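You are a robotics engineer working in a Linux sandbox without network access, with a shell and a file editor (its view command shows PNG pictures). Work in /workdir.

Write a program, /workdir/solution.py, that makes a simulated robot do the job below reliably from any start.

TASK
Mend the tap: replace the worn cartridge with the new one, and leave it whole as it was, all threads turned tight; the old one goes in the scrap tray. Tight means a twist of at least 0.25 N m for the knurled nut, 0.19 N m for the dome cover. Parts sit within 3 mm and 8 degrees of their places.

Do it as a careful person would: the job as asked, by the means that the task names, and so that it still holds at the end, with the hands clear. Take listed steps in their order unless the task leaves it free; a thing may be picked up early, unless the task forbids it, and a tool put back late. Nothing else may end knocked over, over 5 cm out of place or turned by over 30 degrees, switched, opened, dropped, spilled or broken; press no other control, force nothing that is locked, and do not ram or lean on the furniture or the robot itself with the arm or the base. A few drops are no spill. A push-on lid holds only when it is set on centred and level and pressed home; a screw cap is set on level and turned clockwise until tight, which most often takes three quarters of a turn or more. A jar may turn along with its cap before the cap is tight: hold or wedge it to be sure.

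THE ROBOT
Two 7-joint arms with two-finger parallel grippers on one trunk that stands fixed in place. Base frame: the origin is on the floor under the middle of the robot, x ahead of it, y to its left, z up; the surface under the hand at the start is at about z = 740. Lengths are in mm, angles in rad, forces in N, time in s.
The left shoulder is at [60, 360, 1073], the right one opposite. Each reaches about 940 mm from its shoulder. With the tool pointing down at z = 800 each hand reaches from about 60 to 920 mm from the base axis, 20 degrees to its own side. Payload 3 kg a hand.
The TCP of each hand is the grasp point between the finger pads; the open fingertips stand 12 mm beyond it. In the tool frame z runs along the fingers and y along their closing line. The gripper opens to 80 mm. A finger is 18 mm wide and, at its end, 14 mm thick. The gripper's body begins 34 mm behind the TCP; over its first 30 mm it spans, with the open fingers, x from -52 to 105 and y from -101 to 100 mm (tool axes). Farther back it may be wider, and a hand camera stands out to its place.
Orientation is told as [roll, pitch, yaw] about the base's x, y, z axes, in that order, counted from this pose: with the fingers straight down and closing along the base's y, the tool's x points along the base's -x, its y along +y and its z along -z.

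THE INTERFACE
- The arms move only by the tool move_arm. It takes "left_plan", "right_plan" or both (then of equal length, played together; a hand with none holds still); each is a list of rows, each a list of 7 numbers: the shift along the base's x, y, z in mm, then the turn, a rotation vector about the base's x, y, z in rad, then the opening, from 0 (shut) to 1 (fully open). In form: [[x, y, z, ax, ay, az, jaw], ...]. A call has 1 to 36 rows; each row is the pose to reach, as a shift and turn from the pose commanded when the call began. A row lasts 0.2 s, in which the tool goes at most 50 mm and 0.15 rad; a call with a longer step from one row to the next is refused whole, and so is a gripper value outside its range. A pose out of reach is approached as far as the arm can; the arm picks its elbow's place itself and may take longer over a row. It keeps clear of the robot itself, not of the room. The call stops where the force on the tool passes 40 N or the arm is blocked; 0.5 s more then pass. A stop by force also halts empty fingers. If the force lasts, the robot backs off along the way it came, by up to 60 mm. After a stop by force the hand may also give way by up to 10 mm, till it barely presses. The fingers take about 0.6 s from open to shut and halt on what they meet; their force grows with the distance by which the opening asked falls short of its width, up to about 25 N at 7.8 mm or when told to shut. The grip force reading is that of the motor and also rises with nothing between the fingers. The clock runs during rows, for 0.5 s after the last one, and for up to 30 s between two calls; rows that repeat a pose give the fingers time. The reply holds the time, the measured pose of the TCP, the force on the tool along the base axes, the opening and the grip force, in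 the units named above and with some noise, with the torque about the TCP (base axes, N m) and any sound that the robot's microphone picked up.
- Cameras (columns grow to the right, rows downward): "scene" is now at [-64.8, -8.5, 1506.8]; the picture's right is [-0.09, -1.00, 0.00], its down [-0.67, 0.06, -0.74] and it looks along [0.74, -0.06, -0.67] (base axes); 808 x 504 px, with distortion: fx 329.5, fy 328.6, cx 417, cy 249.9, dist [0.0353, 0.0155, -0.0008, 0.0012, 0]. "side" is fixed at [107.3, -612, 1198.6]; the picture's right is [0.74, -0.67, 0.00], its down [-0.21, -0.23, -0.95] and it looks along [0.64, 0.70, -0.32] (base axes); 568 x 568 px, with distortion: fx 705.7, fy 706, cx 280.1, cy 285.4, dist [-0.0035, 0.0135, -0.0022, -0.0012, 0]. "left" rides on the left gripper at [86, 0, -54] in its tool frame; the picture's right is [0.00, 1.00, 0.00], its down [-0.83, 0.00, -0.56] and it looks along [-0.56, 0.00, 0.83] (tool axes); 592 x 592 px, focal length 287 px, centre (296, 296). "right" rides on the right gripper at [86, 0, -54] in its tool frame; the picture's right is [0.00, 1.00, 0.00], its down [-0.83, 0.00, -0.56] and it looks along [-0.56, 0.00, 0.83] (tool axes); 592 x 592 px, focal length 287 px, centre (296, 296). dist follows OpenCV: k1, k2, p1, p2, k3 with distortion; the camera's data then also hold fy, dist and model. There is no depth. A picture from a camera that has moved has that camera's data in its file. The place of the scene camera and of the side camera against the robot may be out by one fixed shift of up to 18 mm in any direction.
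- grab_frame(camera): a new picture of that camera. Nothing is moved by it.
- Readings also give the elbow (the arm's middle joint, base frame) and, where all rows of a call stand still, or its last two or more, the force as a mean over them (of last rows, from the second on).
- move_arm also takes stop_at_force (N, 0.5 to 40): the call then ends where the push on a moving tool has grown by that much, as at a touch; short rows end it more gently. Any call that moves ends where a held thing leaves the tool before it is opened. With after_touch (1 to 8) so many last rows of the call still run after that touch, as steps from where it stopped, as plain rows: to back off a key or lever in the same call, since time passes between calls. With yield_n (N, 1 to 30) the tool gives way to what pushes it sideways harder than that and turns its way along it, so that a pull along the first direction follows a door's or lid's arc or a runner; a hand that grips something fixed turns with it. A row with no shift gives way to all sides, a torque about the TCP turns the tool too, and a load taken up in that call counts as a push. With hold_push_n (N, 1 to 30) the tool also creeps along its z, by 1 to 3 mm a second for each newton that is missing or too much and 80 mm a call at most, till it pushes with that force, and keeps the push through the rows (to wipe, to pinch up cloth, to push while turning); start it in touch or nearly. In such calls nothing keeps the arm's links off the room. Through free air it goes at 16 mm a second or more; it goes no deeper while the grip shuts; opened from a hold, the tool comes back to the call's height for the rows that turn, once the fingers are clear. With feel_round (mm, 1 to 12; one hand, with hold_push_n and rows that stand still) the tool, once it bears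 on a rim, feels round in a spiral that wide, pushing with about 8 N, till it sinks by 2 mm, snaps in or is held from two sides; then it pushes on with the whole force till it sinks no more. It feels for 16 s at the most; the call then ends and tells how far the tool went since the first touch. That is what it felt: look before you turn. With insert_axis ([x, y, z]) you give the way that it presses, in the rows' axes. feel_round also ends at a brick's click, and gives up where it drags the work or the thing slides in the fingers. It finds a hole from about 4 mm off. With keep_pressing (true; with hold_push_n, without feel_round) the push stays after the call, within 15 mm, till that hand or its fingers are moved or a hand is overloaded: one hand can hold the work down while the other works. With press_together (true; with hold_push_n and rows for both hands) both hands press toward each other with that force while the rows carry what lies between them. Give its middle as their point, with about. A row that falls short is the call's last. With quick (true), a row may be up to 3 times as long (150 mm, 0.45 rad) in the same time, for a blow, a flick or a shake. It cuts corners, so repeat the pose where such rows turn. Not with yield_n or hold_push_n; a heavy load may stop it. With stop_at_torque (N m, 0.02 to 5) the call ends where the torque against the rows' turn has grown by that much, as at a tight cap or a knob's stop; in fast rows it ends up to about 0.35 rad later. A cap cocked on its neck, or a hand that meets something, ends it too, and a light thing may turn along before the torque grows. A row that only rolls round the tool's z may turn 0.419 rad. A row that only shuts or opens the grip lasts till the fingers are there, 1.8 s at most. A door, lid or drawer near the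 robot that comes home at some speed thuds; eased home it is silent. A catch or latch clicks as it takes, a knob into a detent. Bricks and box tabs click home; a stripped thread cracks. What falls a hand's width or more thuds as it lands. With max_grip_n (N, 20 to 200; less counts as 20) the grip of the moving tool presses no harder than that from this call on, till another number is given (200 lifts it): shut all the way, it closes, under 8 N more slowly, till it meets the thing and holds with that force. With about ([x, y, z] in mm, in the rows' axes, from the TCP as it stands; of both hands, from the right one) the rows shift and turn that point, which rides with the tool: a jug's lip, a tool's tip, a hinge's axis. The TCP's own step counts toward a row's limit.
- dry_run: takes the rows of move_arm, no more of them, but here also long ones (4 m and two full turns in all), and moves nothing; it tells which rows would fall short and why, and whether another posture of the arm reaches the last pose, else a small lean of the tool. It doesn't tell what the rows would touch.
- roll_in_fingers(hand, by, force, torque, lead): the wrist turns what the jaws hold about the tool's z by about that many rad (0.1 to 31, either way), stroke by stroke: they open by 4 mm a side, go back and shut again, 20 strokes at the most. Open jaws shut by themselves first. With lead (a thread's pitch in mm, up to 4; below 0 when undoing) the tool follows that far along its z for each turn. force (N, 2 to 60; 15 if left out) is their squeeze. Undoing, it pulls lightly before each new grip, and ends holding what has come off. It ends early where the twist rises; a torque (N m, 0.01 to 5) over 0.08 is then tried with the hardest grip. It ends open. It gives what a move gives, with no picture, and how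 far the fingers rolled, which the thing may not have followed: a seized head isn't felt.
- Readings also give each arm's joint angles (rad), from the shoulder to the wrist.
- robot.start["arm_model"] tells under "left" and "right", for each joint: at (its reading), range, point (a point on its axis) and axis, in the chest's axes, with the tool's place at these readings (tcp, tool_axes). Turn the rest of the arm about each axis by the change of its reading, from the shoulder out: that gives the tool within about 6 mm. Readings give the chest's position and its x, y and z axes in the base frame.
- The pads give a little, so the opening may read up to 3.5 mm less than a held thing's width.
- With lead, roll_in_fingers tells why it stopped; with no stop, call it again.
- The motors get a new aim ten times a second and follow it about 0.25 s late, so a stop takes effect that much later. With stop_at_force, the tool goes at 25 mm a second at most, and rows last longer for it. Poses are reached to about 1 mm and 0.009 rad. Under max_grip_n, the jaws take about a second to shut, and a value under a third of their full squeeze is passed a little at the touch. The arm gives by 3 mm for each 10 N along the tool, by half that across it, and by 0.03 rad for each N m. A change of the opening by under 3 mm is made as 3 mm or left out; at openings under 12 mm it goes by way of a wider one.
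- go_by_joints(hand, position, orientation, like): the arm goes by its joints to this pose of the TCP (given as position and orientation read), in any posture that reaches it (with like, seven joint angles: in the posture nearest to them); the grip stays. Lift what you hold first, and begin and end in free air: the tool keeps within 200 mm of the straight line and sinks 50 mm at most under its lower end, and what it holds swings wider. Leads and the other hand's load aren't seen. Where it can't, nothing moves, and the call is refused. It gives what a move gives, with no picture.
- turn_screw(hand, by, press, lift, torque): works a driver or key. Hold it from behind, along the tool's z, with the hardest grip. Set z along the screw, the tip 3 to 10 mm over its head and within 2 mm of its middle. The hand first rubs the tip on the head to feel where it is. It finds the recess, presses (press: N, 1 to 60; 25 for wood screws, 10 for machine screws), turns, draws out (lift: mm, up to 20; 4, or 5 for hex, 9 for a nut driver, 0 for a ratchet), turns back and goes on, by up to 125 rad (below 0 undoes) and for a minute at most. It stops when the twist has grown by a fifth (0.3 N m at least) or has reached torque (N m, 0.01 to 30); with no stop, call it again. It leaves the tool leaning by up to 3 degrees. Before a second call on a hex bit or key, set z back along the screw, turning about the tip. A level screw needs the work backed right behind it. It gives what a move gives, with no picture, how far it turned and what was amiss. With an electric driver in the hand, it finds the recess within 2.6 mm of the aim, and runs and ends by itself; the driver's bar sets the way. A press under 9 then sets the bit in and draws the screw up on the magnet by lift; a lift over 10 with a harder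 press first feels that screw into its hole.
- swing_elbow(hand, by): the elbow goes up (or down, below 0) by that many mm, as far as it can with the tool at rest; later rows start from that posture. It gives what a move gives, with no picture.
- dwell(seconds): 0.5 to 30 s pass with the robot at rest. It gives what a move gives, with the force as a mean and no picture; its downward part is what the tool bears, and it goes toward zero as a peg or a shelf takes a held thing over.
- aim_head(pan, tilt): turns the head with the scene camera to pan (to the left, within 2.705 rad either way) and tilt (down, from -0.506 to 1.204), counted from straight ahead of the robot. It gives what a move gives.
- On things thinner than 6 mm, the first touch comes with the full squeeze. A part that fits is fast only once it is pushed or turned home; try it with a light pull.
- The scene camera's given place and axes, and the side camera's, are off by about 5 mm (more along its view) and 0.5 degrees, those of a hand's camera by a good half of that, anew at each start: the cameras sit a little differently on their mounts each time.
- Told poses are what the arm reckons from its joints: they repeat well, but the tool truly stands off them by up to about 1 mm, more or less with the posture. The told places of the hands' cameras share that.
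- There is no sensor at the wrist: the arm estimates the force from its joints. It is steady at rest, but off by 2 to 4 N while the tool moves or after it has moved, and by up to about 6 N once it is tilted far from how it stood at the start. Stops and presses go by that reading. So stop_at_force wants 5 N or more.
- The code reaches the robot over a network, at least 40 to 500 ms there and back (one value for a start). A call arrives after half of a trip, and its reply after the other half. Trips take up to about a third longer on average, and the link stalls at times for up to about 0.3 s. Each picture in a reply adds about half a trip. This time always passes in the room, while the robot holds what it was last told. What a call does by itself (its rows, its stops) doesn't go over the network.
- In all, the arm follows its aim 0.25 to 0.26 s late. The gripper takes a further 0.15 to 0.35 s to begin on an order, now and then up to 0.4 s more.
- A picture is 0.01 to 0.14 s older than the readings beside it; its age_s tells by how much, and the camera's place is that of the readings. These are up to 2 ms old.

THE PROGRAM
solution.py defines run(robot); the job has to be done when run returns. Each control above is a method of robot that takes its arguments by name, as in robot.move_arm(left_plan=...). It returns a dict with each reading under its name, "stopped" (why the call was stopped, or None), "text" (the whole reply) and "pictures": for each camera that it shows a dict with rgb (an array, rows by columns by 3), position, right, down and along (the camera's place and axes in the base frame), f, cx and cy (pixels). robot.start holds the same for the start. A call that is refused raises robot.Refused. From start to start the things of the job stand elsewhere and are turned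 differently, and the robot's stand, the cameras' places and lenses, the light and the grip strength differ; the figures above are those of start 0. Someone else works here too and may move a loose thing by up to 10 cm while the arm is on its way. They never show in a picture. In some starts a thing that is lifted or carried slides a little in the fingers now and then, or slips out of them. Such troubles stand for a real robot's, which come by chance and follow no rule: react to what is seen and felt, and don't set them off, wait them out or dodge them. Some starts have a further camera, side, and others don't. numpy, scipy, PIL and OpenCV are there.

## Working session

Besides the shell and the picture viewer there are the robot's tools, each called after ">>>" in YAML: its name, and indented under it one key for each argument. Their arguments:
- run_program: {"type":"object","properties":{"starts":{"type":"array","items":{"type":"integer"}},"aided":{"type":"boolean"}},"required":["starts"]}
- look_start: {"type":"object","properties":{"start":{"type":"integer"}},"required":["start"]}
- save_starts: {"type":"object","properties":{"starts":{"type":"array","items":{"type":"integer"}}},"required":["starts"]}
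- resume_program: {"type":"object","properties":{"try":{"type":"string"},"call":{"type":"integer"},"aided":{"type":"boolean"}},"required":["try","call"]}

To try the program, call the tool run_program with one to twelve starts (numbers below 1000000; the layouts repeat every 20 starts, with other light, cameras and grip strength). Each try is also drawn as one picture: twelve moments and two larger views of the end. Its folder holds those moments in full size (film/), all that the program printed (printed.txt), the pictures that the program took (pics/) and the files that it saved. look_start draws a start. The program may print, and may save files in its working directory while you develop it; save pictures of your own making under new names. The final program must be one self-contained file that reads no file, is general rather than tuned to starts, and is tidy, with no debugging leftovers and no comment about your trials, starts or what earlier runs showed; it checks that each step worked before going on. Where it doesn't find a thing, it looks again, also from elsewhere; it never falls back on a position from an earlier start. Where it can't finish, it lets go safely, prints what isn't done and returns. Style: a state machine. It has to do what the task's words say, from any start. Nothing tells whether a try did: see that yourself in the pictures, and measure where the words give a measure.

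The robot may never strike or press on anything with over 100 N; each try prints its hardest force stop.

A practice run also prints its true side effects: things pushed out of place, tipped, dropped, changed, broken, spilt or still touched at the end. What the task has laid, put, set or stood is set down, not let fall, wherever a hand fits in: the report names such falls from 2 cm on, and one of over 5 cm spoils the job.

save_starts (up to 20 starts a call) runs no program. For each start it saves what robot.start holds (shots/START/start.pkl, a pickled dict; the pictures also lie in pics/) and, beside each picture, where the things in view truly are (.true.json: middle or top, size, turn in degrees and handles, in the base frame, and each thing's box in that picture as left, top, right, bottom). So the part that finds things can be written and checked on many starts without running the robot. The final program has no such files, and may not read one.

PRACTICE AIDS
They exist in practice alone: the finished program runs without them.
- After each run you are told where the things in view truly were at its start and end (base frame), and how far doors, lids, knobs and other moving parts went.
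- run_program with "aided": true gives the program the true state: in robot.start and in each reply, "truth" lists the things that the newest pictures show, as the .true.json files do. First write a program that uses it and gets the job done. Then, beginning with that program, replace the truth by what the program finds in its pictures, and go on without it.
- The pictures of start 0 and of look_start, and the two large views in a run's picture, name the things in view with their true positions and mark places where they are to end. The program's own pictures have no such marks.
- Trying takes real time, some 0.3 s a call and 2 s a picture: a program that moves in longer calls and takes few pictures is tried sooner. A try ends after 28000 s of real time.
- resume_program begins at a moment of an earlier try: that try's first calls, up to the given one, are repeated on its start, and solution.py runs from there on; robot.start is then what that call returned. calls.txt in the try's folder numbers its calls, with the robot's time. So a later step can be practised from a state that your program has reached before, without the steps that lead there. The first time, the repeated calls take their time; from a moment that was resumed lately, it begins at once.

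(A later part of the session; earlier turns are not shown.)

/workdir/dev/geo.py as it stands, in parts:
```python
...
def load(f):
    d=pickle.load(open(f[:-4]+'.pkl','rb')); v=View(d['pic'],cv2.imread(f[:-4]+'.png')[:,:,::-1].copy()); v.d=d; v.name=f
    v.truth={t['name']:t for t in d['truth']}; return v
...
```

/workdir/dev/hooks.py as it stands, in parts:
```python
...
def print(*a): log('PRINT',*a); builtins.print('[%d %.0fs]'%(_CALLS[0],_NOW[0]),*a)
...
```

>>> run_program:
  starts: [72,73,74,75,76,77,78,79,80,81,82,83]

```text
start 72: the program ran to its end; ended at 679 s after 459 calls; force stops 0; side effects: none; picture: runs/044_start72/film.png
truly, at the start (base frame, mm): new cartridge middle [483.0, 34.0, 788.0], turned 92.0 degrees; dome cover middle [640.0, 195.0, 869.0], turned -90.0 degrees; mixer lever middle [601.0, 195.0, 902.0], turned -90.0 degrees; scrap top [582.0, 0.0, 756.0], turned 90.0 degrees; scrap tray middle [582.0, 0.0, 766.0], turned 90.0 degrees; grey work shorts middle [849.0, -79.0, 773.0], its own corners (two of the hem, then the upper outer ends) [[803.0, -69.0, 741.0], [812.0, -198.0, 741.0], [916.0, -198.0, 746.0], [942.0, -49.0, 742.0]], the middle of its top edge [869.0, -155.0, 741.0], 18% lying open; folded work shorts middle [602.0, -436.0, 764.0], turned -89.0 degrees; old mixer tap middle [576.0, 195.0, 810.0], turned -90.0 degrees; folded work shorts middle [584.0, -451.0, 748.0], turned -91.0 degrees
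truly, at the end (base frame, mm): new cartridge middle [639.0, 198.0, 866.0], turned -89.0 degrees; dome cover middle [640.0, 198.0, 869.0], turned 16.0 degrees; mixer lever middle [601.0, 198.0, 902.0], turned -89.0 degrees; worn cartridge middle [577.0, 8.0, 792.0], turned -125.0 degrees; scrap top [582.0, 0.0, 756.0], turned 90.0 degrees; folded work shorts middle [602.0, -436.0, 764.0], turned -89.0 degrees; folded work shorts middle [584.0, -451.0, 748.0], turned -91.0 degrees
The knurled nut is tight at 0.63 N m.
The dome cover is tight at 0.66 N m.
The tap is mended.

start 73: the program ran to its end; ended at 743 s after 487 calls; force stops 0; side effects: none; picture: runs/044_start73/film.png
truly, at the start (base frame, mm): new cartridge middle [465.0, -184.0, 788.0], turned -12.0 degrees; dome cover middle [640.0, 45.0, 869.0], turned -90.0 degrees; mixer lever middle [601.0, 45.0, 902.0], turned -90.0 degrees; scrap top [579.0, -144.0, 756.0], turned 83.0 degrees; tap leaflet middle [885.0, 154.0, 873.0], turned -88.0 degrees; scrap tray middle [579.0, -144.0, 766.0], turned 83.0 degrees; old mixer tap middle [576.0, 45.0, 810.0], turned -90.0 degrees; tap kit board middle [570.0, 45.0, 746.0], turned -90.0 degrees
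truly, at the end (base frame, mm): new cartridge middle [637.0, 47.0, 866.0], turned -89.0 degrees; dome cover middle [638.0, 47.0, 869.0], turned 8.0 degrees; mixer lever middle [599.0, 47.0, 902.0], turned -90.0 degrees; worn cartridge middle [577.0, -145.0, 792.0], turned -60.0 degrees; scrap top [579.0, -144.0, 756.0], turned 83.0 degrees; folded work shorts middle [602.0, -586.0, 764.0], turned -89.0 degrees; folded work shorts middle [584.0, -601.0, 748.0], turned -91.0 degrees
The knurled nut is tight at 0.70 N m.
The dome cover is tight at 0.63 N m.
The tap is mended.

start 74: the program ran to its end; ended at 791 s after 559 calls; force stops 0; side effects: none; picture: runs/044_start74/film.png
truly, at the start (base frame, mm): new cartridge middle [549.0, 69.0, 788.0], turned -43.0 degrees; dome cover middle [690.0, 245.0, 869.0], turned -90.0 degrees; mixer lever middle [651.0, 245.0, 902.0], turned -90.0 degrees; scrap top [670.0, -85.0, 756.0], turned -90.0 degrees; scrap tray middle [670.0, -85.0, 766.0], turned -90.0 degrees; old mixer tap middle [626.0, 245.0, 810.0], turned -90.0 degrees; grey work shorts middle [899.0, -29.0, 773.0], its own corners (two of the hem, then the upper outer ends) [[853.0, -19.0, 741.0], [862.0, -148.0, 741.0], [966.0, -147.0, 746.0], [992.0, 1.0, 742.0]], the middle of its top edge [919.0, -105.0, 741.0], 18% lying open; tap kit board middle [620.0, 245.0, 746.0], turned -90.0 degrees
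truly, at the end (base frame, mm): new cartridge middle [688.0, 247.0, 866.0], turned -90.0 degrees; dome cover middle [690.0, 247.0, 869.0], turned -54.0 degrees; mixer lever middle [651.0, 248.0, 902.0], turned -90.0 degrees; worn cartridge middle [666.0, -80.0, 792.0], turned -124.0 degrees; scrap top [670.0, -85.0, 756.0], turned -90.0 degrees; folded work shorts middle [652.0, -386.0, 764.0], turned -89.0 degrees; folded work shorts middle [634.0, -400.0, 748.0], turned -91.0 degrees
PICK_UP: the knurled nut is no longer where it was
The knurled nut is tight at 0.72 N m.
The dome cover is tight at 1.00 N m.
The tap is mended.

start 75: the program ran to its end; ended at 848 s after 585 calls; force stops 0; side effects: none; picture: runs/044_start75/film.png
truly, at the start (base frame, mm): new cartridge middle [502.0, -138.0, 788.0], turned 141.0 degrees; dome cover middle [640.0, 45.0, 869.0], turned -90.0 degrees; mixer lever middle [601.0, 45.0, 902.0], turned -90.0 degrees; scrap top [620.0, -285.0, 756.0], turned -90.0 degrees; scrap tray middle [620.0, -285.0, 766.0], turned -90.0 degrees; old mixer tap middle [576.0, 45.0, 810.0], turned -90.0 degrees
truly, at the end (base frame, mm): new cartridge middle [639.0, 43.0, 866.0], turned -92.0 degrees; dome cover middle [640.0, 43.0, 869.0], turned 9.0 degrees; mixer lever middle [601.0, 44.0, 902.0], turned -91.0 degrees; worn cartridge middle [616.0, -286.0, 792.0], turned -125.0 degrees; scrap top [620.0, -285.0, 756.0], turned -90.0 degrees; folded work shorts middle [602.0, -586.0, 764.0], turned -89.0 degrees; folded work shorts middle [584.0, -601.0, 748.0], turned -91.0 degrees; scrap tray middle [620.0, -285.0, 766.0], turned -90.0 degrees
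The knurled nut is tight at 0.73 N m.
The dome cover is tight at 0.81 N m.
The tap is mended.

start 76: the program ran to its end; ended at 1533 s after 793 calls; force stops 0; side effects: none; picture: runs/044_start76/film.png
truly, at the start (base frame, mm): new cartridge middle [419.0, -59.0, 788.0], turned 125.0 degrees; dome cover middle [540.0, 95.0, 869.0], turned -90.0 degrees; mixer lever middle [501.0, 95.0, 902.0], turned -90.0 degrees; worn cartridge middle [539.0, 95.0, 866.0], turned -90.0 degrees; scrap top [440.0, -185.0, 756.0], turned -87.0 degrees; tap leaflet middle [799.0, 171.0, 873.0], turned -75.0 degrees; old mixer tap middle [476.0, 95.0, 810.0], turned -90.0 degrees; scrap tray middle [440.0, -185.0, 766.0], turned -87.0 degrees; tap kit board middle [470.0, 95.0, 746.0], turned -90.0 degrees; grey work shorts middle [749.0, -179.0, 773.0], its own corners (two of the hem, then the upper outer ends) [[703.0, -169.0, 741.0], [712.0, -298.0, 741.0], [816.0, -298.0, 746.0], [842.0, -149.0, 742.0]], the middle of its top edge [769.0, -255.0, 741.0], 18% lying open
truly, at the end (base frame, mm): new cartridge middle [540.0, 94.0, 866.0], turned -91.0 degrees; dome cover middle [541.0, 94.0, 869.0], turned 13.0 degrees; mixer lever middle [502.0, 93.0, 902.0], turned -89.0 degrees; worn cartridge middle [438.0, -185.0, 792.0], turned -120.0 degrees; scrap top [440.0, -186.0, 756.0], turned -87.0 degrees; folded work shorts middle [502.0, -536.0, 764.0], turned -89.0 degrees; folded work shorts middle [484.0, -551.0, 748.0], turned -91.0 degrees
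PUT_DOWN: a part has slipped out of the left hand
PUT_DOWN: a part has slipped out of the left hand
SEAT: the new cartridge has slid in the fingers
SEAT: a part has slipped out of the left hand
The knurled nut is tight at 0.62 N m.
The dome cover is tight at 0.78 N m.
The tap is mended.

start 77: the program ran to its end; ended at 928 s after 530 calls; force stops 0; side effects: none; picture: runs/044_start77/film.png
truly, at the start (base frame, mm): new cartridge middle [520.0, 21.0, 788.0], turned -136.0 degrees; dome cover middle [690.0, 245.0, 869.0], turned -90.0 degrees; mixer lever middle [651.0, 245.0, 902.0], turned -90.0 degrees; scrap top [658.0, 29.0, 756.0], turned 79.0 degrees; scrap tray middle [658.0, 29.0, 766.0], turned 79.0 degrees
truly, at the end (base frame, mm): new cartridge middle [689.0, 244.0, 866.0], turned -90.0 degrees; dome cover middle [690.0, 245.0, 869.0], turned 128.0 degrees; mixer lever middle [651.0, 245.0, 902.0], turned -90.0 degrees; worn cartridge middle [655.0, 31.0, 792.0], turned -148.0 degrees; scrap top [658.0, 29.0, 756.0], turned 79.0 degrees; folded work shorts middle [652.0, -386.0, 764.0], turned -89.0 degrees; folded work shorts middle [634.0, -401.0, 748.0], turned -91.0 degrees
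TAKE_OFF: a part has slipped out of the left hand
The knurled nut is tight at 0.74 N m.
PICK_UP: the dome cover is no longer where it was
The dome cover is tight at 0.92 N m.
The tap is mended.

start 78: the program ran to its end; ended at 776 s after 537 calls; force stops 0; side effects: none; picture: runs/044_start78/film.png
truly, at the start (base frame, mm): new cartridge middle [688.0, -10.0, 788.0], turned 157.0 degrees; dome cover middle [690.0, 195.0, 869.0], turned -90.0 degrees; mixer lever middle [651.0, 195.0, 902.0], turned -90.0 degrees; scrap top [670.0, -135.0, 756.0], turned -90.0 degrees; old mixer tap middle [626.0, 195.0, 810.0], turned -90.0 degrees; tap kit board middle [620.0, 195.0, 746.0], turned -90.0 degrees; scrap tray middle [670.0, -135.0, 766.0], turned -90.0 degrees
truly, at the end (base frame, mm): new cartridge middle [688.0, 198.0, 866.0], turned -89.0 degrees; dome cover middle [689.0, 198.0, 869.0], turned -57.0 degrees; mixer lever middle [650.0, 198.0, 902.0], turned -91.0 degrees; worn cartridge middle [650.0, -123.0, 792.0], turned -52.0 degrees; scrap top [670.0, -135.0, 756.0], turned -90.0 degrees; folded work shorts middle [652.0, -436.0, 764.0], turned -89.0 degrees; folded work shorts middle [634.0, -450.0, 748.0], turned -91.0 degrees
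The knurled nut is tight at 0.65 N m.
The dome cover is tight at 0.78 N m.
The tap is mended.

start 79: the program ran to its end; ended at 824 s after 591 calls; force stops 0; side effects: none; picture: runs/044_start79/film.png
truly, at the start (base frame, mm): new cartridge middle [552.0, -157.0, 788.0], turned 135.0 degrees; dome cover middle [690.0, 95.0, 869.0], turned -90.0 degrees; mixer lever middle [651.0, 95.0, 902.0], turned -90.0 degrees; scrap top [687.0, -138.0, 756.0], turned -161.0 degrees; scrap tray middle [687.0, -138.0, 766.0], turned -161.0 degrees
truly, at the end (base frame, mm): new cartridge middle [688.0, 96.0, 866.0], turned -85.0 degrees; dome cover middle [689.0, 96.0, 869.0], turned -54.0 degrees; mixer lever middle [650.0, 96.0, 902.0], turned -89.0 degrees; worn cartridge middle [683.0, -140.0, 792.0], turned -91.0 degrees; scrap top [687.0, -138.0, 756.0], turned -161.0 degrees; folded work shorts middle [652.0, -536.0, 764.0], turned -89.0 degrees; folded work shorts middle [634.0, -551.0, 748.0], turned -91.0 degrees
SEAT: the new cartridge has slid in the fingers
The knurled nut is tight at 0.62 N m.
The dome cover is tight at 0.63 N m.
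The tap is mended.

start 80: the program ran to its end; ended at 847 s after 502 calls; force stops 0; side effects: none; picture: runs/044_start80/film.png
truly, at the start (base frame, mm): new cartridge middle [652.0, -59.0, 788.0], turned 171.0 degrees; dome cover middle [690.0, 95.0, 869.0], turned -90.0 degrees; mixer lever middle [651.0, 95.0, 902.0], turned -90.0 degrees; scrap top [670.0, -235.0, 756.0], turned -90.0 degrees; scrap tray middle [670.0, -235.0, 766.0], turned -90.0 degrees; old mixer tap middle [626.0, 95.0, 810.0], turned -90.0 degrees; tap kit board middle [620.0, 95.0, 746.0], turned -90.0 degrees
truly, at the end (base frame, mm): new cartridge middle [692.0, 93.0, 866.0], turned -90.0 degrees; dome cover middle [693.0, 94.0, 869.0], turned -57.0 degrees; mixer lever middle [653.0, 94.0, 902.0], turned -91.0 degrees; worn cartridge middle [669.0, -236.0, 792.0], turned -125.0 degrees; scrap top [671.0, -236.0, 756.0], turned -90.0 degrees; folded work shorts middle [652.0, -536.0, 764.0], turned -89.0 degrees; folded work shorts middle [634.0, -551.0, 748.0], turned -91.0 degrees
The knurled nut is tight at 0.77 N m.
The dome cover is tight at 1.25 N m.
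The tap is mended.

start 81: the program ran to its end; ended at 825 s after 503 calls; force stops 0; side effects: none; picture: runs/044_start81/film.png
truly, at the start (base frame, mm): new cartridge middle [721.0, -97.0, 788.0], turned -50.0 degrees; dome cover middle [690.0, 45.0, 869.0], turned -90.0 degrees; mixer lever middle [651.0, 45.0, 902.0], turned -90.0 degrees; worn cartridge middle [689.0, 45.0, 866.0], turned -90.0 degrees; scrap top [670.0, -285.0, 756.0], turned -90.0 degrees; scrap tray middle [670.0, -285.0, 766.0], turned -90.0 degrees; old mixer tap middle [626.0, 45.0, 810.0], turned -90.0 degrees; tap kit board middle [620.0, 45.0, 746.0], turned -90.0 degrees; tap leaflet middle [913.0, 196.0, 873.0], turned -88.0 degrees
truly, at the end (base frame, mm): new cartridge middle [690.0, 42.0, 866.0], turned -91.0 degrees; dome cover middle [691.0, 43.0, 869.0], turned -42.0 degrees; mixer lever middle [652.0, 43.0, 902.0], turned -90.0 degrees; worn cartridge middle [669.0, -283.0, 792.0], turned -134.0 degrees; scrap top [670.0, -285.0, 756.0], turned -90.0 degrees; folded work shorts middle [652.0, -586.0, 764.0], turned -89.0 degrees; folded work shorts middle [634.0, -600.0, 748.0], turned -91.0 degrees
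The knurled nut is tight at 0.92 N m.
The dome cover is tight at 1.06 N m.
The tap is mended.

start 82: the program ran to its end; ended at 880 s after 532 calls; force stops 0; side effects: none; picture: runs/044_start82/film.png
truly, at the start (base frame, mm): new cartridge middle [510.0, -59.0, 788.0], turned 30.0 degrees; dome cover middle [640.0, 145.0, 869.0], turned -90.0 degrees; mixer lever middle [601.0, 145.0, 902.0], turned -90.0 degrees; scrap top [620.0, -185.0, 756.0], turned -90.0 degrees; scrap tray middle [620.0, -185.0, 766.0], turned -90.0 degrees; old mixer tap middle [576.0, 145.0, 810.0], turned -90.0 degrees; tap kit board middle [570.0, 145.0, 746.0], turned -90.0 degrees
truly, at the end (base frame, mm): new cartridge middle [638.0, 148.0, 866.0], turned -90.0 degrees; dome cover middle [639.0, 148.0, 869.0], turned -161.0 degrees; mixer lever middle [599.0, 148.0, 902.0], turned -90.0 degrees; worn cartridge middle [603.0, -172.0, 792.0], turned -46.0 degrees; scrap top [620.0, -185.0, 756.0], turned -90.0 degrees; folded work shorts middle [602.0, -486.0, 764.0], turned -89.0 degrees; folded work shorts middle [584.0, -501.0, 748.0], turned -91.0 degrees
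SEAT: a part has slipped out of the left hand
The knurled nut is tight at 0.64 N m.
The dome cover is tight at 0.93 N m.
The tap is mended.

start 83: the program ran to its end; ended at 1124 s after 664 calls; force stops 0; side effects: none; picture: runs/044_start83/film.png
truly, at the start (base frame, mm): new cartridge middle [652.0, -69.0, 788.0], turned 70.0 degrees; dome cover middle [640.0, 95.0, 869.0], turned -90.0 degrees; mixer lever middle [601.0, 95.0, 902.0], turned -90.0 degrees; scrap top [523.0, -198.0, 756.0], turned 173.0 degrees; tap leaflet middle [847.0, 248.0, 873.0], turned -89.0 degrees; old mixer tap middle [576.0, 95.0, 810.0], turned -90.0 degrees; scrap tray middle [523.0, -198.0, 766.0], turned 173.0 degrees; tap kit board middle [570.0, 95.0, 746.0], turned -90.0 degrees; grey work shorts middle [849.0, -179.0, 773.0], its own corners (two of the hem, then the upper outer ends) [[803.0, -169.0, 741.0], [812.0, -298.0, 741.0], [916.0, -297.0, 746.0], [942.0, -149.0, 742.0]], the middle of its top edge [869.0, -255.0, 741.0], 18% lying open; folded work shorts middle [602.0, -536.0, 764.0], turned -89.0 degrees
truly, at the end (base frame, mm): new cartridge middle [638.0, 98.0, 866.0], turned -89.0 degrees; dome cover middle [639.0, 98.0, 869.0], turned 14.0 degrees; mixer lever middle [600.0, 97.0, 902.0], turned -88.0 degrees; worn cartridge middle [522.0, -196.0, 792.0], turned -110.0 degrees; scrap top [523.0, -198.0, 756.0], turned 173.0 degrees; folded work shorts middle [602.0, -536.0, 764.0], turned -89.0 degrees; folded work shorts middle [584.0, -550.0, 748.0], turned -91.0 degrees
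SEAT: a part has slipped out of the left hand
The knurled nut is tight at 0.68 N m.
The dome cover is tight at 0.65 N m.
The tap is mended.
```

```bash
cd /workdir; python - <<'E'
import glob,pickle,os,re
import numpy as np
for run in ('041_start2','041_start4','041_start8','041_start14','041_start10','041_start13'):
    st=None; out=[]; last=None
    for l in open(f'runs/{run}/log.txt'):
        w=l.split()
        if len(w)>3 and w[2]=='STATE' and w[3] in('TAKE_OFF','FASTEN','SEAT'): st=w[3][:4]+' '+w[-2][:4]
        if len(w)>2 and w[2]=='picture':
            m=pickle.load(open(f'runs/{run}/m{int(w[0]):03d}.pkl','rb'))
            t={t['name']:t for t in m['truth'] or []}.get('old mixer tap')
            if t:
                a=np.radians(t['yaw']-90); c=np.array(t['centre'][:2]),t['yaw']
                if last is None: first=c
                elif (c[0]!=last[0]).any() or c[1]!=last[1]: out.append(f"{st}:{(c[0]-first[0]).astype(int).tolist()},{c[1]-first[1]:.0f}")
                last=c
    print(run,' | '.join(out))
    print('   ',[l.split('ERR')[1].split(']')[0].strip()+']' for l in open(f'runs/{run}/log.txt') if ' TAP ' in l][:12])
import cv2
ims=[]
for s in range(72,84):
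    f=sorted(glob.glob(f'runs/044_start{s}/film/11_*.png'))[0]; im=cv2.imread(f)[110:290,170:470]
    im=cv2.resize(im,None,fx=1.4,fy=1.4,interpolation=cv2.INTER_CUBIC); cv2.putText(im,str(s),(4,18),0,0.6,(0,255,255),2); ims.append(im)
cv2.imwrite('v/end44.png',np.vstack([np.hstack(ims[i:i+3]) for i in range(0,12,3)]))
E
```

```text
041_start2 TAKE nut:[1, 0],0 | FAST cove:[2, 0],0 | FAST leve:[2, -1],0
    ['[ 0.  -1.1  0.1]', '[ 0.3 -0.6  0.1]', '[ 0.5 -0.9  0.1]', '[ 1.2 -1.3  0.1]', '[ 0.4 -1.2  0.1]', '[-0.1 -1.1  0.1]', '[ 0.3 -1.3  0.1]', '[ 0.2 -1.1  0.1]', '[ 0.5 -1.8  0.1]', '[ 0.4 -1.5  0.1]', '[ 0.2 -2.   0.1]', '[-0.2 -1.8  0.1]']
041_start4 TAKE cove:[-1, 0],0 | TAKE cove:[-1, 1],0 | TAKE nut:[-1, 1],1 | FAST nut:[-1, 1],0
    ['[-0.3 -0.1  0.6]', '[-0.4  0.7  0.6]', '[0.4 1.  0.6]', '[0.3 0.3 0.6]', '[-0.2  1.5  0.6]', '[-0.7  0.5  0.6]', '[-0.4  0.2  0.6]', '[-0.8 -0.   0.6]', '[-0.8  0.8  0.6]', '[-1.1  0.6  0.6]', '[-0.7 -0.   0.6]', '[-0.5  0.3  0.6]']
041_start8 TAKE nut:[1, 0],0
    ['[0.9 0.1 0.6]', '[1.2 0.3 0.6]', '[1.8 0.1 0.6]', '[ 1.  -0.1  0.6]', '[ 0.7 -0.2  0.6]', '[ 1.1 -0.1  0.6]', '[ 0.7 -0.1  0.6]', '[ 1.3 -0.   0.6]', '[0.8 0.1 0.6]', '[ 1.6 -0.1  0.6]', '[ 1.3 -0.1  0.6]', '[ 1.4 -0.3  0.6]']
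041_start14 TAKE cart:[0, 1],0 | TAKE nut:[1, 1],1 | FAST nut:[1, 2],0 | FAST leve:[2, 2],0
    ['[-0.4  0.7  0.3]', '[0.3 1.2 0.3]', '[0.3 1.3 0.3]', '[0.2 1.3 0.3]', '[0.9 1.7 0.3]', '[0.5 0.6 0.3]', '[0.5 0.2 0.3]', '[0.3 0.6 0.3]', '[0.3 1.8 0.3]', '[0.8 0.9 0.3]', '[-0.3  0.6  0.3]', '[0.7 1.3 0.3]']
041_start10 FAST nut:[1, 0],0 | FAST cove:[1, 1],0 | FAST leve:[2, 1],0
    ['[ 0.7  0.4 -0.1]', '[ 0.7  0.5 -0.1]', '[ 0.9  1.  -0.1]', '[ 1.1  1.2 -0.1]', '[ 1.2  0.8 -0.1]', '[ 1.2  1.  -0.1]', '[ 1.3  0.9 -0.1]', '[ 1.1  0.8 -0.1]', '[ 0.7  0.7 -0.1]', '[ 0.3  0.6 -0.1]', '[ 1.3 -0.3 -0.1]', '[ 1.4 -0.3 -0.1]']
041_start13 TAKE nut:[1, 0],0 | FAST cove:[2, 0],0
    ['[ 1.3 -0.3  0.3]', '[1.4 0.3 0.3]', '[ 1.9 -0.1  0.3]', '[1.3 1.  0.3]', '[2.  0.4 0.3]', '[1.6 0.1 0.3]', '[1.1 0.9 0.3]', '[2.2 0.9 0.3]', '[1.1 1.3 0.3]', '[2.  1.6 0.3]', '[1.  0.9 0.3]', '[1.  0.7 0.3]']
```

View /workdir/v/end44.png

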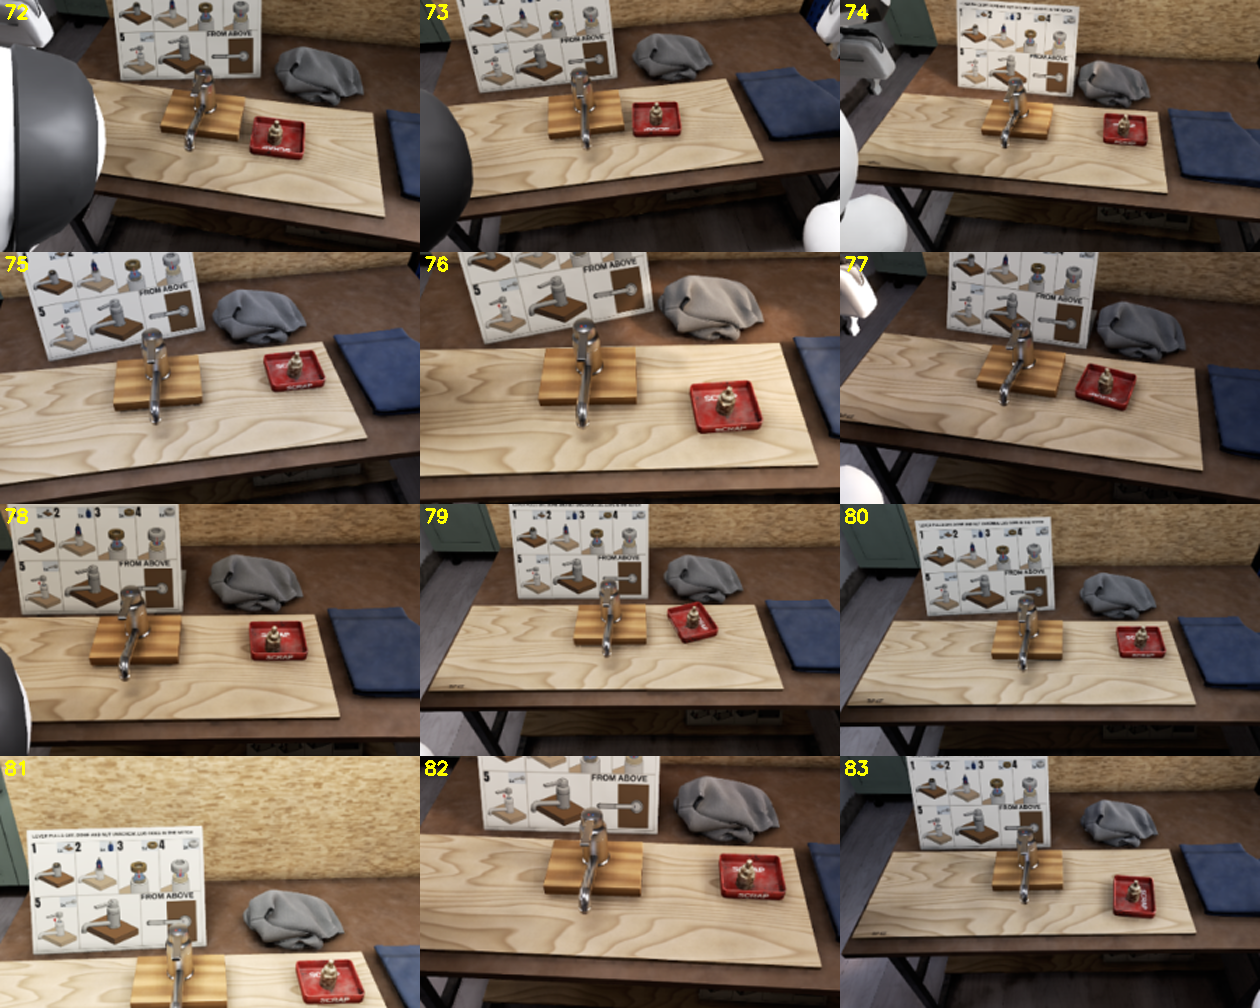

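```bash
cd /workdir; md5sum solution.py
```

```text
17d58c5448b41c6778cf84099aeded84  solution.py
```

>>> run_program:
  starts: [84,85,86,87,88,89,90,91]

```text
start 84: the program ran to its end; ended at 813 s after 509 calls; force stops 0; side effects: none; picture: runs/045_start84/film.png
truly, at the start (base frame, mm): new cartridge middle [604.0, -46.0, 788.0], turned 177.0 degrees; dome cover middle [590.0, 95.0, 869.0], turned -90.0 degrees; mixer lever middle [551.0, 95.0, 902.0], turned -90.0 degrees; scrap top [570.0, -235.0, 756.0], turned -90.0 degrees; scrap tray middle [570.0, -235.0, 766.0], turned -90.0 degrees; old mixer tap middle [526.0, 95.0, 810.0], turned -90.0 degrees; grey work shorts middle [799.0, -179.0, 773.0], its own corners (two of the hem, then the upper outer ends) [[753.0, -169.0, 741.0], [762.0, -298.0, 741.0], [866.0, -298.0, 746.0], [892.0, -149.0, 742.0]], the middle of its top edge [819.0, -255.0, 741.0], 18% lying open; tap kit board middle [520.0, 95.0, 746.0], turned -90.0 degrees
truly, at the end (base frame, mm): new cartridge middle [590.0, 97.0, 866.0], turned -89.0 degrees; dome cover middle [591.0, 98.0, 869.0], turned 14.0 degrees; mixer lever middle [552.0, 97.0, 902.0], turned -89.0 degrees; worn cartridge middle [569.0, -235.0, 792.0], turned -130.0 degrees; scrap top [570.0, -235.0, 756.0], turned -90.0 degrees; folded work shorts middle [552.0, -536.0, 764.0], turned -89.0 degrees; folded work shorts middle [534.0, -551.0, 748.0], turned -91.0 degrees
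The knurled nut is tight at 0.74 N m.
The dome cover is tight at 0.91 N m.
The tap is mended.

start 85: the program ran to its end; ended at 776 s after 520 calls; force stops 0; side effects: none; picture: runs/045_start85/film.png
truly, at the start (base frame, mm): new cartridge middle [565.0, -155.0, 788.0], turned 151.0 degrees; dome cover middle [690.0, 95.0, 869.0], turned -90.0 degrees; mixer lever middle [651.0, 95.0, 902.0], turned -90.0 degrees; scrap top [670.0, -235.0, 756.0], turned -90.0 degrees; old mixer tap middle [626.0, 95.0, 810.0], turned -90.0 degrees; tap kit board middle [620.0, 95.0, 746.0], turned -90.0 degrees; scrap tray middle [670.0, -235.0, 766.0], turned -90.0 degrees; tap leaflet middle [904.0, 223.0, 873.0], turned -87.0 degrees
truly, at the end (base frame, mm): new cartridge middle [689.0, 95.0, 866.0], turned -90.0 degrees; dome cover middle [690.0, 95.0, 869.0], turned -52.0 degrees; mixer lever middle [650.0, 96.0, 902.0], turned -91.0 degrees; worn cartridge middle [670.0, -235.0, 792.0], turned -125.0 degrees; scrap top [670.0, -235.0, 756.0], turned -90.0 degrees; folded work shorts middle [652.0, -536.0, 764.0], turned -89.0 degrees; folded work shorts middle [634.0, -551.0, 748.0], turned -91.0 degrees
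The knurled nut is tight at 0.67 N m.
The dome cover is tight at 0.65 N m.
The tap is mended.

start 86: the program ran to its end; ended at 699 s after 481 calls; force stops 0; side effects: none; picture: runs/045_start86/film.png
truly, at the start (base frame, mm): new cartridge middle [434.0, 36.0, 788.0], turned -102.0 degrees; dome cover middle [590.0, 245.0, 869.0], turned -90.0 degrees; mixer lever middle [551.0, 245.0, 902.0], turned -90.0 degrees; scrap top [570.0, 43.0, 756.0], turned -46.0 degrees; grey work shorts middle [799.0, -29.0, 773.0], its own corners (two of the hem, then the upper outer ends) [[753.0, -19.0, 741.0], [762.0, -148.0, 741.0], [866.0, -148.0, 746.0], [892.0, 1.0, 742.0]], the middle of its top edge [819.0, -105.0, 741.0], 18% lying open; old mixer tap middle [526.0, 245.0, 810.0], turned -90.0 degrees; scrap tray middle [570.0, 43.0, 766.0], turned -46.0 degrees; tap kit board middle [520.0, 245.0, 746.0], turned -90.0 degrees
truly, at the end (base frame, mm): new cartridge middle [589.0, 244.0, 866.0], turned -91.0 degrees; dome cover middle [591.0, 244.0, 869.0], turned 64.0 degrees; mixer lever middle [552.0, 244.0, 902.0], turned -89.0 degrees; worn cartridge middle [567.0, 42.0, 792.0], turned -112.0 degrees; scrap top [570.0, 42.0, 756.0], turned -46.0 degrees; folded work shorts middle [552.0, -386.0, 764.0], turned -89.0 degrees; folded work shorts middle [534.0, -401.0, 748.0], turned -91.0 degrees; old mixer tap middle [527.0, 244.0, 810.0], turned -90.0 degrees; tap kit board middle [520.0, 244.0, 746.0], turned -90.0 degrees
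TAKE_OFF: a part has slipped out of the left hand
The knurled nut is tight at 0.63 N m.
The dome cover is tight at 0.62 N m.
The tap is mended.

start 87: the program ran to its end; ended at 889 s after 585 calls; force stops 0; side effects: none; picture: runs/045_start87/film.png
truly, at the start (base frame, mm): new cartridge middle [504.0, 5.0, 788.0], turned 45.0 degrees; dome cover middle [640.0, 195.0, 869.0], turned -90.0 degrees; mixer lever middle [601.0, 195.0, 902.0], turned -90.0 degrees; scrap top [620.0, -135.0, 756.0], turned -90.0 degrees; scrap tray middle [620.0, -135.0, 766.0], turned -90.0 degrees; old mixer tap middle [576.0, 195.0, 810.0], turned -90.0 degrees; tap kit board middle [570.0, 195.0, 746.0], turned -90.0 degrees
truly, at the end (base frame, mm): new cartridge middle [639.0, 196.0, 866.0], turned -90.0 degrees; dome cover middle [641.0, 196.0, 869.0], turned -163.0 degrees; mixer lever middle [601.0, 195.0, 902.0], turned -89.0 degrees; worn cartridge middle [619.0, -133.0, 792.0], turned -135.0 degrees; scrap top [620.0, -135.0, 756.0], turned -90.0 degrees; folded work shorts middle [602.0, -436.0, 764.0], turned -89.0 degrees; folded work shorts middle [584.0, -451.0, 748.0], turned -91.0 degrees
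The knurled nut is tight at 0.51 N m.
The dome cover is tight at 0.63 N m.
The tap is mended.

start 88: the program ran to its end; ended at 810 s after 554 calls; force stops 0; side effects: none; picture: runs/045_start88/film.png
truly, at the start (base frame, mm): new cartridge middle [572.0, -47.0, 788.0], turned 48.0 degrees; dome cover middle [590.0, 145.0, 869.0], turned -90.0 degrees; mixer lever middle [551.0, 145.0, 902.0], turned -90.0 degrees; scrap top [570.0, -185.0, 756.0], turned -90.0 degrees; tap leaflet middle [844.0, 243.0, 873.0], turned -90.0 degrees; old mixer tap middle [526.0, 145.0, 810.0], turned -90.0 degrees; scrap tray middle [570.0, -185.0, 766.0], turned -90.0 degrees; tap kit board middle [520.0, 145.0, 746.0], turned -90.0 degrees; grey work shorts middle [799.0, -129.0, 773.0], its own corners (two of the hem, then the upper outer ends) [[753.0, -119.0, 741.0], [762.0, -248.0, 741.0], [866.0, -248.0, 746.0], [892.0, -99.0, 742.0]], the middle of its top edge [819.0, -205.0, 741.0], 18% lying open; folded work shorts middle [552.0, -486.0, 764.0], turned -89.0 degrees
truly, at the end (base frame, mm): new cartridge middle [591.0, 146.0, 866.0], turned -85.0 degrees; dome cover middle [593.0, 146.0, 869.0], turned 148.0 degrees; mixer lever middle [553.0, 146.0, 903.0], turned -90.0 degrees; worn cartridge middle [573.0, -181.0, 792.0], turned -134.0 degrees; scrap top [571.0, -185.0, 756.0], turned -90.0 degrees; folded work shorts middle [552.0, -486.0, 764.0], turned -89.0 degrees; folded work shorts middle [534.0, -501.0, 748.0], turned -91.0 degrees
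PUT_DOWN: a part has slipped out of the left hand
The knurled nut is tight at 0.66 N m.
The dome cover is tight at 0.89 N m.
The tap is mended.

start 89: the program ran to its end; ended at 811 s after 566 calls; force stops 0; side effects: none; picture: runs/045_start89/film.png
truly, at the start (base frame, mm): new cartridge middle [688.0, -99.0, 788.0], turned -125.0 degrees; dome cover middle [690.0, 95.0, 869.0], turned -90.0 degrees; mixer lever middle [651.0, 95.0, 902.0], turned -90.0 degrees; scrap top [670.0, -235.0, 756.0], turned -90.0 degrees; old mixer tap middle [626.0, 95.0, 810.0], turned -90.0 degrees; tap kit board middle [620.0, 95.0, 746.0], turned -90.0 degrees; scrap tray middle [670.0, -235.0, 766.0], turned -90.0 degrees
truly, at the end (base frame, mm): new cartridge middle [692.0, 96.0, 866.0], turned -89.0 degrees; dome cover middle [693.0, 96.0, 869.0], turned -51.0 degrees; mixer lever middle [653.0, 97.0, 902.0], turned -91.0 degrees; worn cartridge middle [670.0, -235.0, 792.0], turned -125.0 degrees; scrap top [671.0, -235.0, 756.0], turned -90.0 degrees; folded work shorts middle [652.0, -536.0, 764.0], turned -89.0 degrees; folded work shorts middle [634.0, -551.0, 748.0], turned -91.0 degrees
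The knurled nut is tight at 0.65 N m.
The dome cover is tight at 1.06 N m.
The tap is mended.

start 90: the program ran to its end; ended at 925 s after 554 calls; force stops 0; side effects: none; picture: runs/045_start90/film.png
truly, at the start (base frame, mm): new cartridge middle [528.0, 85.0, 788.0], turned -132.0 degrees; dome cover middle [640.0, 245.0, 869.0], turned -90.0 degrees; mixer lever middle [601.0, 245.0, 902.0], turned -90.0 degrees; scrap top [620.0, -85.0, 756.0], turned -90.0 degrees; scrap tray middle [620.0, -85.0, 766.0], turned -90.0 degrees; grey work shorts middle [849.0, -29.0, 773.0], its own corners (two of the hem, then the upper outer ends) [[803.0, -19.0, 741.0], [812.0, -148.0, 741.0], [916.0, -148.0, 746.0], [942.0, 1.0, 742.0]], the middle of its top edge [869.0, -105.0, 741.0], 18% lying open; folded work shorts middle [602.0, -386.0, 764.0], turned -89.0 degrees; folded work shorts middle [584.0, -401.0, 748.0], turned -91.0 degrees; old mixer tap middle [576.0, 245.0, 810.0], turned -90.0 degrees; tap kit board middle [570.0, 245.0, 746.0], turned -90.0 degrees
truly, at the end (base frame, mm): new cartridge middle [640.0, 243.0, 866.0], turned -93.0 degrees; dome cover middle [641.0, 243.0, 869.0], turned 0.0 degrees; mixer lever middle [602.0, 243.0, 902.0], turned -91.0 degrees; worn cartridge middle [619.0, -82.0, 792.0], turned -124.0 degrees; scrap top [620.0, -86.0, 756.0], turned -90.0 degrees; folded work shorts middle [602.0, -386.0, 764.0], turned -89.0 degrees; folded work shorts middle [584.0, -401.0, 748.0], turned -91.0 degrees
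SEAT: a part has slipped out of the left hand
The knurled nut is tight at 0.62 N m.
The dome cover is tight at 1.18 N m.
The tap is mended.

start 91: the program ran to its end; ended at 833 s after 561 calls; force stops 0; side effects: none; picture: runs/045_start91/film.png
truly, at the start (base frame, mm): new cartridge middle [610.0, 29.0, 788.0], turned -74.0 degrees; dome cover middle [590.0, 195.0, 869.0], turned -90.0 degrees; mixer lever middle [551.0, 195.0, 902.0], turned -90.0 degrees; scrap top [495.0, -70.0, 756.0], turned 76.0 degrees; old mixer tap middle [526.0, 195.0, 810.0], turned -90.0 degrees; tap kit board middle [520.0, 195.0, 746.0], turned -90.0 degrees; scrap tray middle [495.0, -70.0, 766.0], turned 76.0 degrees; grey work shorts middle [799.0, -79.0, 773.0], its own corners (two of the hem, then the upper outer ends) [[753.0, -69.0, 741.0], [762.0, -198.0, 741.0], [866.0, -198.0, 746.0], [892.0, -49.0, 742.0]], the middle of its top edge [819.0, -155.0, 741.0], 18% lying open
truly, at the end (base frame, mm): new cartridge middle [589.0, 197.0, 866.0], turned -90.0 degrees; dome cover middle [590.0, 197.0, 869.0], turned 17.0 degrees; mixer lever middle [551.0, 197.0, 902.0], turned -90.0 degrees; worn cartridge middle [493.0, -67.0, 792.0], turned -144.0 degrees; scrap top [495.0, -70.0, 756.0], turned 76.0 degrees; folded work shorts middle [552.0, -436.0, 764.0], turned -89.0 degrees; folded work shorts middle [534.0, -451.0, 748.0], turned -91.0 degrees
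SEAT: the new cartridge has slid in the fingers
The knurled nut is tight at 0.63 N m.
The dome cover is tight at 0.90 N m.
SEAT: a part has slipped out of the left hand
The tap is mended.
```

```bash
cd /workdir; md5sum solution.py dev/solution_044.py
tail -45 runs/045_start88/calls.txt | tr '\n' ';'; echo; echo; tail -32 runs/045_start89/calls.txt | tr '\n' ';'; echo; cat runs/045_start88/printed.txt; echo; grep -h "heard" runs/041_start{2,4,8,14}/log.txt | cut -c1-260
```

```text
17d58c5448b41c6778cf84099aeded84  solution.py
17d58c5448b41c6778cf84099aeded84  dev/solution_044.py
510 754.1 s grab_frame;511 754.6 s dry_run;512 756.6 s move_arm;513 756.8 s grab_frame;514 757.2 s dry_run;515 759.3 s move_arm;516 761.1 s move_arm;517 761.3 s grab_frame;518 762.3 s move_arm;519 765.1 s move_arm;520 766.8 s move_arm;521 768.0 s move_arm;522 768.1 s grab_frame;523 768.5 s dry_run;524 770.6 s move_arm;525 773.0 s move_arm;526 773.1 s grab_frame;527 774.6 s move_arm;528 775.6 s move_arm;529 775.8 s grab_frame;530 777.4 s move_arm;531 778.2 s move_arm;532 779.0 s move_arm;533 779.9 s move_arm;534 782.0 s move_arm;535 783.0 s move_arm;536 783.9 s move_arm;537 787.0 s move_arm;538 788.5 s move_arm;539 789.6 s move_arm;540 790.8 s move_arm;541 792.3 s move_arm;542 793.6 s move_arm;543 794.8 s move_arm;544 796.0 s move_arm;545 797.3 s move_arm;546 798.5 s move_arm;547 799.7 s move_arm;548 801.0 s move_arm;549 802.4 s move_arm;550 803.2 s move_arm;551 803.5 s dry_run;552 804.5 s move_arm;553 804.6 s grab_frame;554 809.9 s move_arm;

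535 770.4 s move_arm;536 770.5 s grab_frame;537 770.8 s dry_run;538 772.8 s move_arm;539 776.2 s move_arm;540 776.3 s grab_frame;541 777.5 s move_arm;542 778.5 s move_arm;543 778.6 s grab_frame;544 779.8 s move_arm;545 783.4 s move_arm;546 785.4 s move_arm;547 786.6 s move_arm;548 788.2 s move_arm;549 789.4 s move_arm;550 790.6 s move_arm;551 791.8 s move_arm;552 793.0 s move_arm;553 794.2 s move_arm;554 795.5 s move_arm;555 796.6 s move_arm;556 797.9 s move_arm;557 799.0 s move_arm;558 800.2 s move_arm;559 801.5 s move_arm;560 803.0 s move_arm;561 803.9 s move_arm;562 804.6 s move_arm;563 804.8 s dry_run;564 805.8 s move_arm;565 805.9 s grab_frame;566 811.1 s move_arm;
PUT_DOWN: a part has slipped out of the left hand
The knurled nut is tight at 0.66 N m.
The dome cover is tight at 0.89 N m.
The tap is mended.

  67  110.1    move l 2 [0.  0.  2.5] 0.00  -> [639.5, 144.2, 900.6] [-0.003, -0.347, -2.443] F [1.7, 2.4, -14.6] Mz -0.02 op 43.6 40.1 ['heard: pop']
 137  212.3    move l 3 [0. 0. 0.] 0.00  -> [640.0, 286.3, 952.3] [0.004, 0.002, 0.054] F [0.3, 0.6, 0.5] Mz 0.01 op 63.4 0.1 ['heard: thud']
 286  425.4    move l 3 [0. 0. 0.] 0.00  -> [509.4, -59.6, 931.0] [-0.002, -0.005, -0.855] F [0.0, -0.2, 0.9] Mz 0.11 op 33.5 0.1 ['heard: thud']
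 496  722.1    move l 3 [ 0.  0. -2.] 0.00  -> [642.1, 143.1, 923.7] [0.002, 0.002, -2.855] F [-5.6, 1.8, 19.1] Mz 0.19 op 0.0 28.6 ['heard: snap']
  69  105.5    move l 2 [0.  0.  2.5] 0.00  -> [589.7, 94.8, 910.6] [0.004, -0.345, -2.447] F [0.2, -0.1, -1.1] Mz 0.0 op 43.3 43.0 ['heard: pop']
 531  782.1    move l 3 [ 0.  0. -2.] 0.00  -> [588.7, 96.1, 924.5] [-0.003, 0.004, 2.831] F [-6.8, 5.7, 31.9] Mz 0.17 op 0.0 31.2 ['heard: snap']
  65   97.5    move l 2 [0.  0.  2.5] 0.00  -> [590.3, 144.7, 908.7] [0.002, -0.345, -2.443] F [-3.6, 3.8, -2.4] Mz -0.16 op 43.5 35.3 ['heard: pop']
 207  301.7    move l 3 [0. 0. 0.] 0.00  -> [591.7, 426.2, 870.8] [-0.002, -0.003, 0.202] F [-0.6, -1.4, -1.1] Mz -0.19 op 57.8 0.0 ['heard: thud']
 492  696.6    move l 3 [ 0.  0. -2.] 0.00  -> [592.6, 145.9, 924.2] [0.0, 0.002, -2.536] F [-6.0, 2.3, 23.4] Mz 0.04 op 0.0 26.3 ['heard: snap']
  66   99.1    move l 2 [0.  0.  2.5] 0.00  -> [690.1, 245.4, 910.5] [0.002, -0.349, -2.443] F [-0.1, -0.3, -1.0] Mz -0.14 op 43.5 27.5 ['heard: pop']
 806 1053.3    move l 3 [ 0.  0. -2.] 0.00  -> [691.6, 247.7, 924.0] [0.002, 0.002, -2.818] F [-7.4, 1.9, 19.9] Mz 0.06 op 0.0 19.1 ['heard: snap']
```

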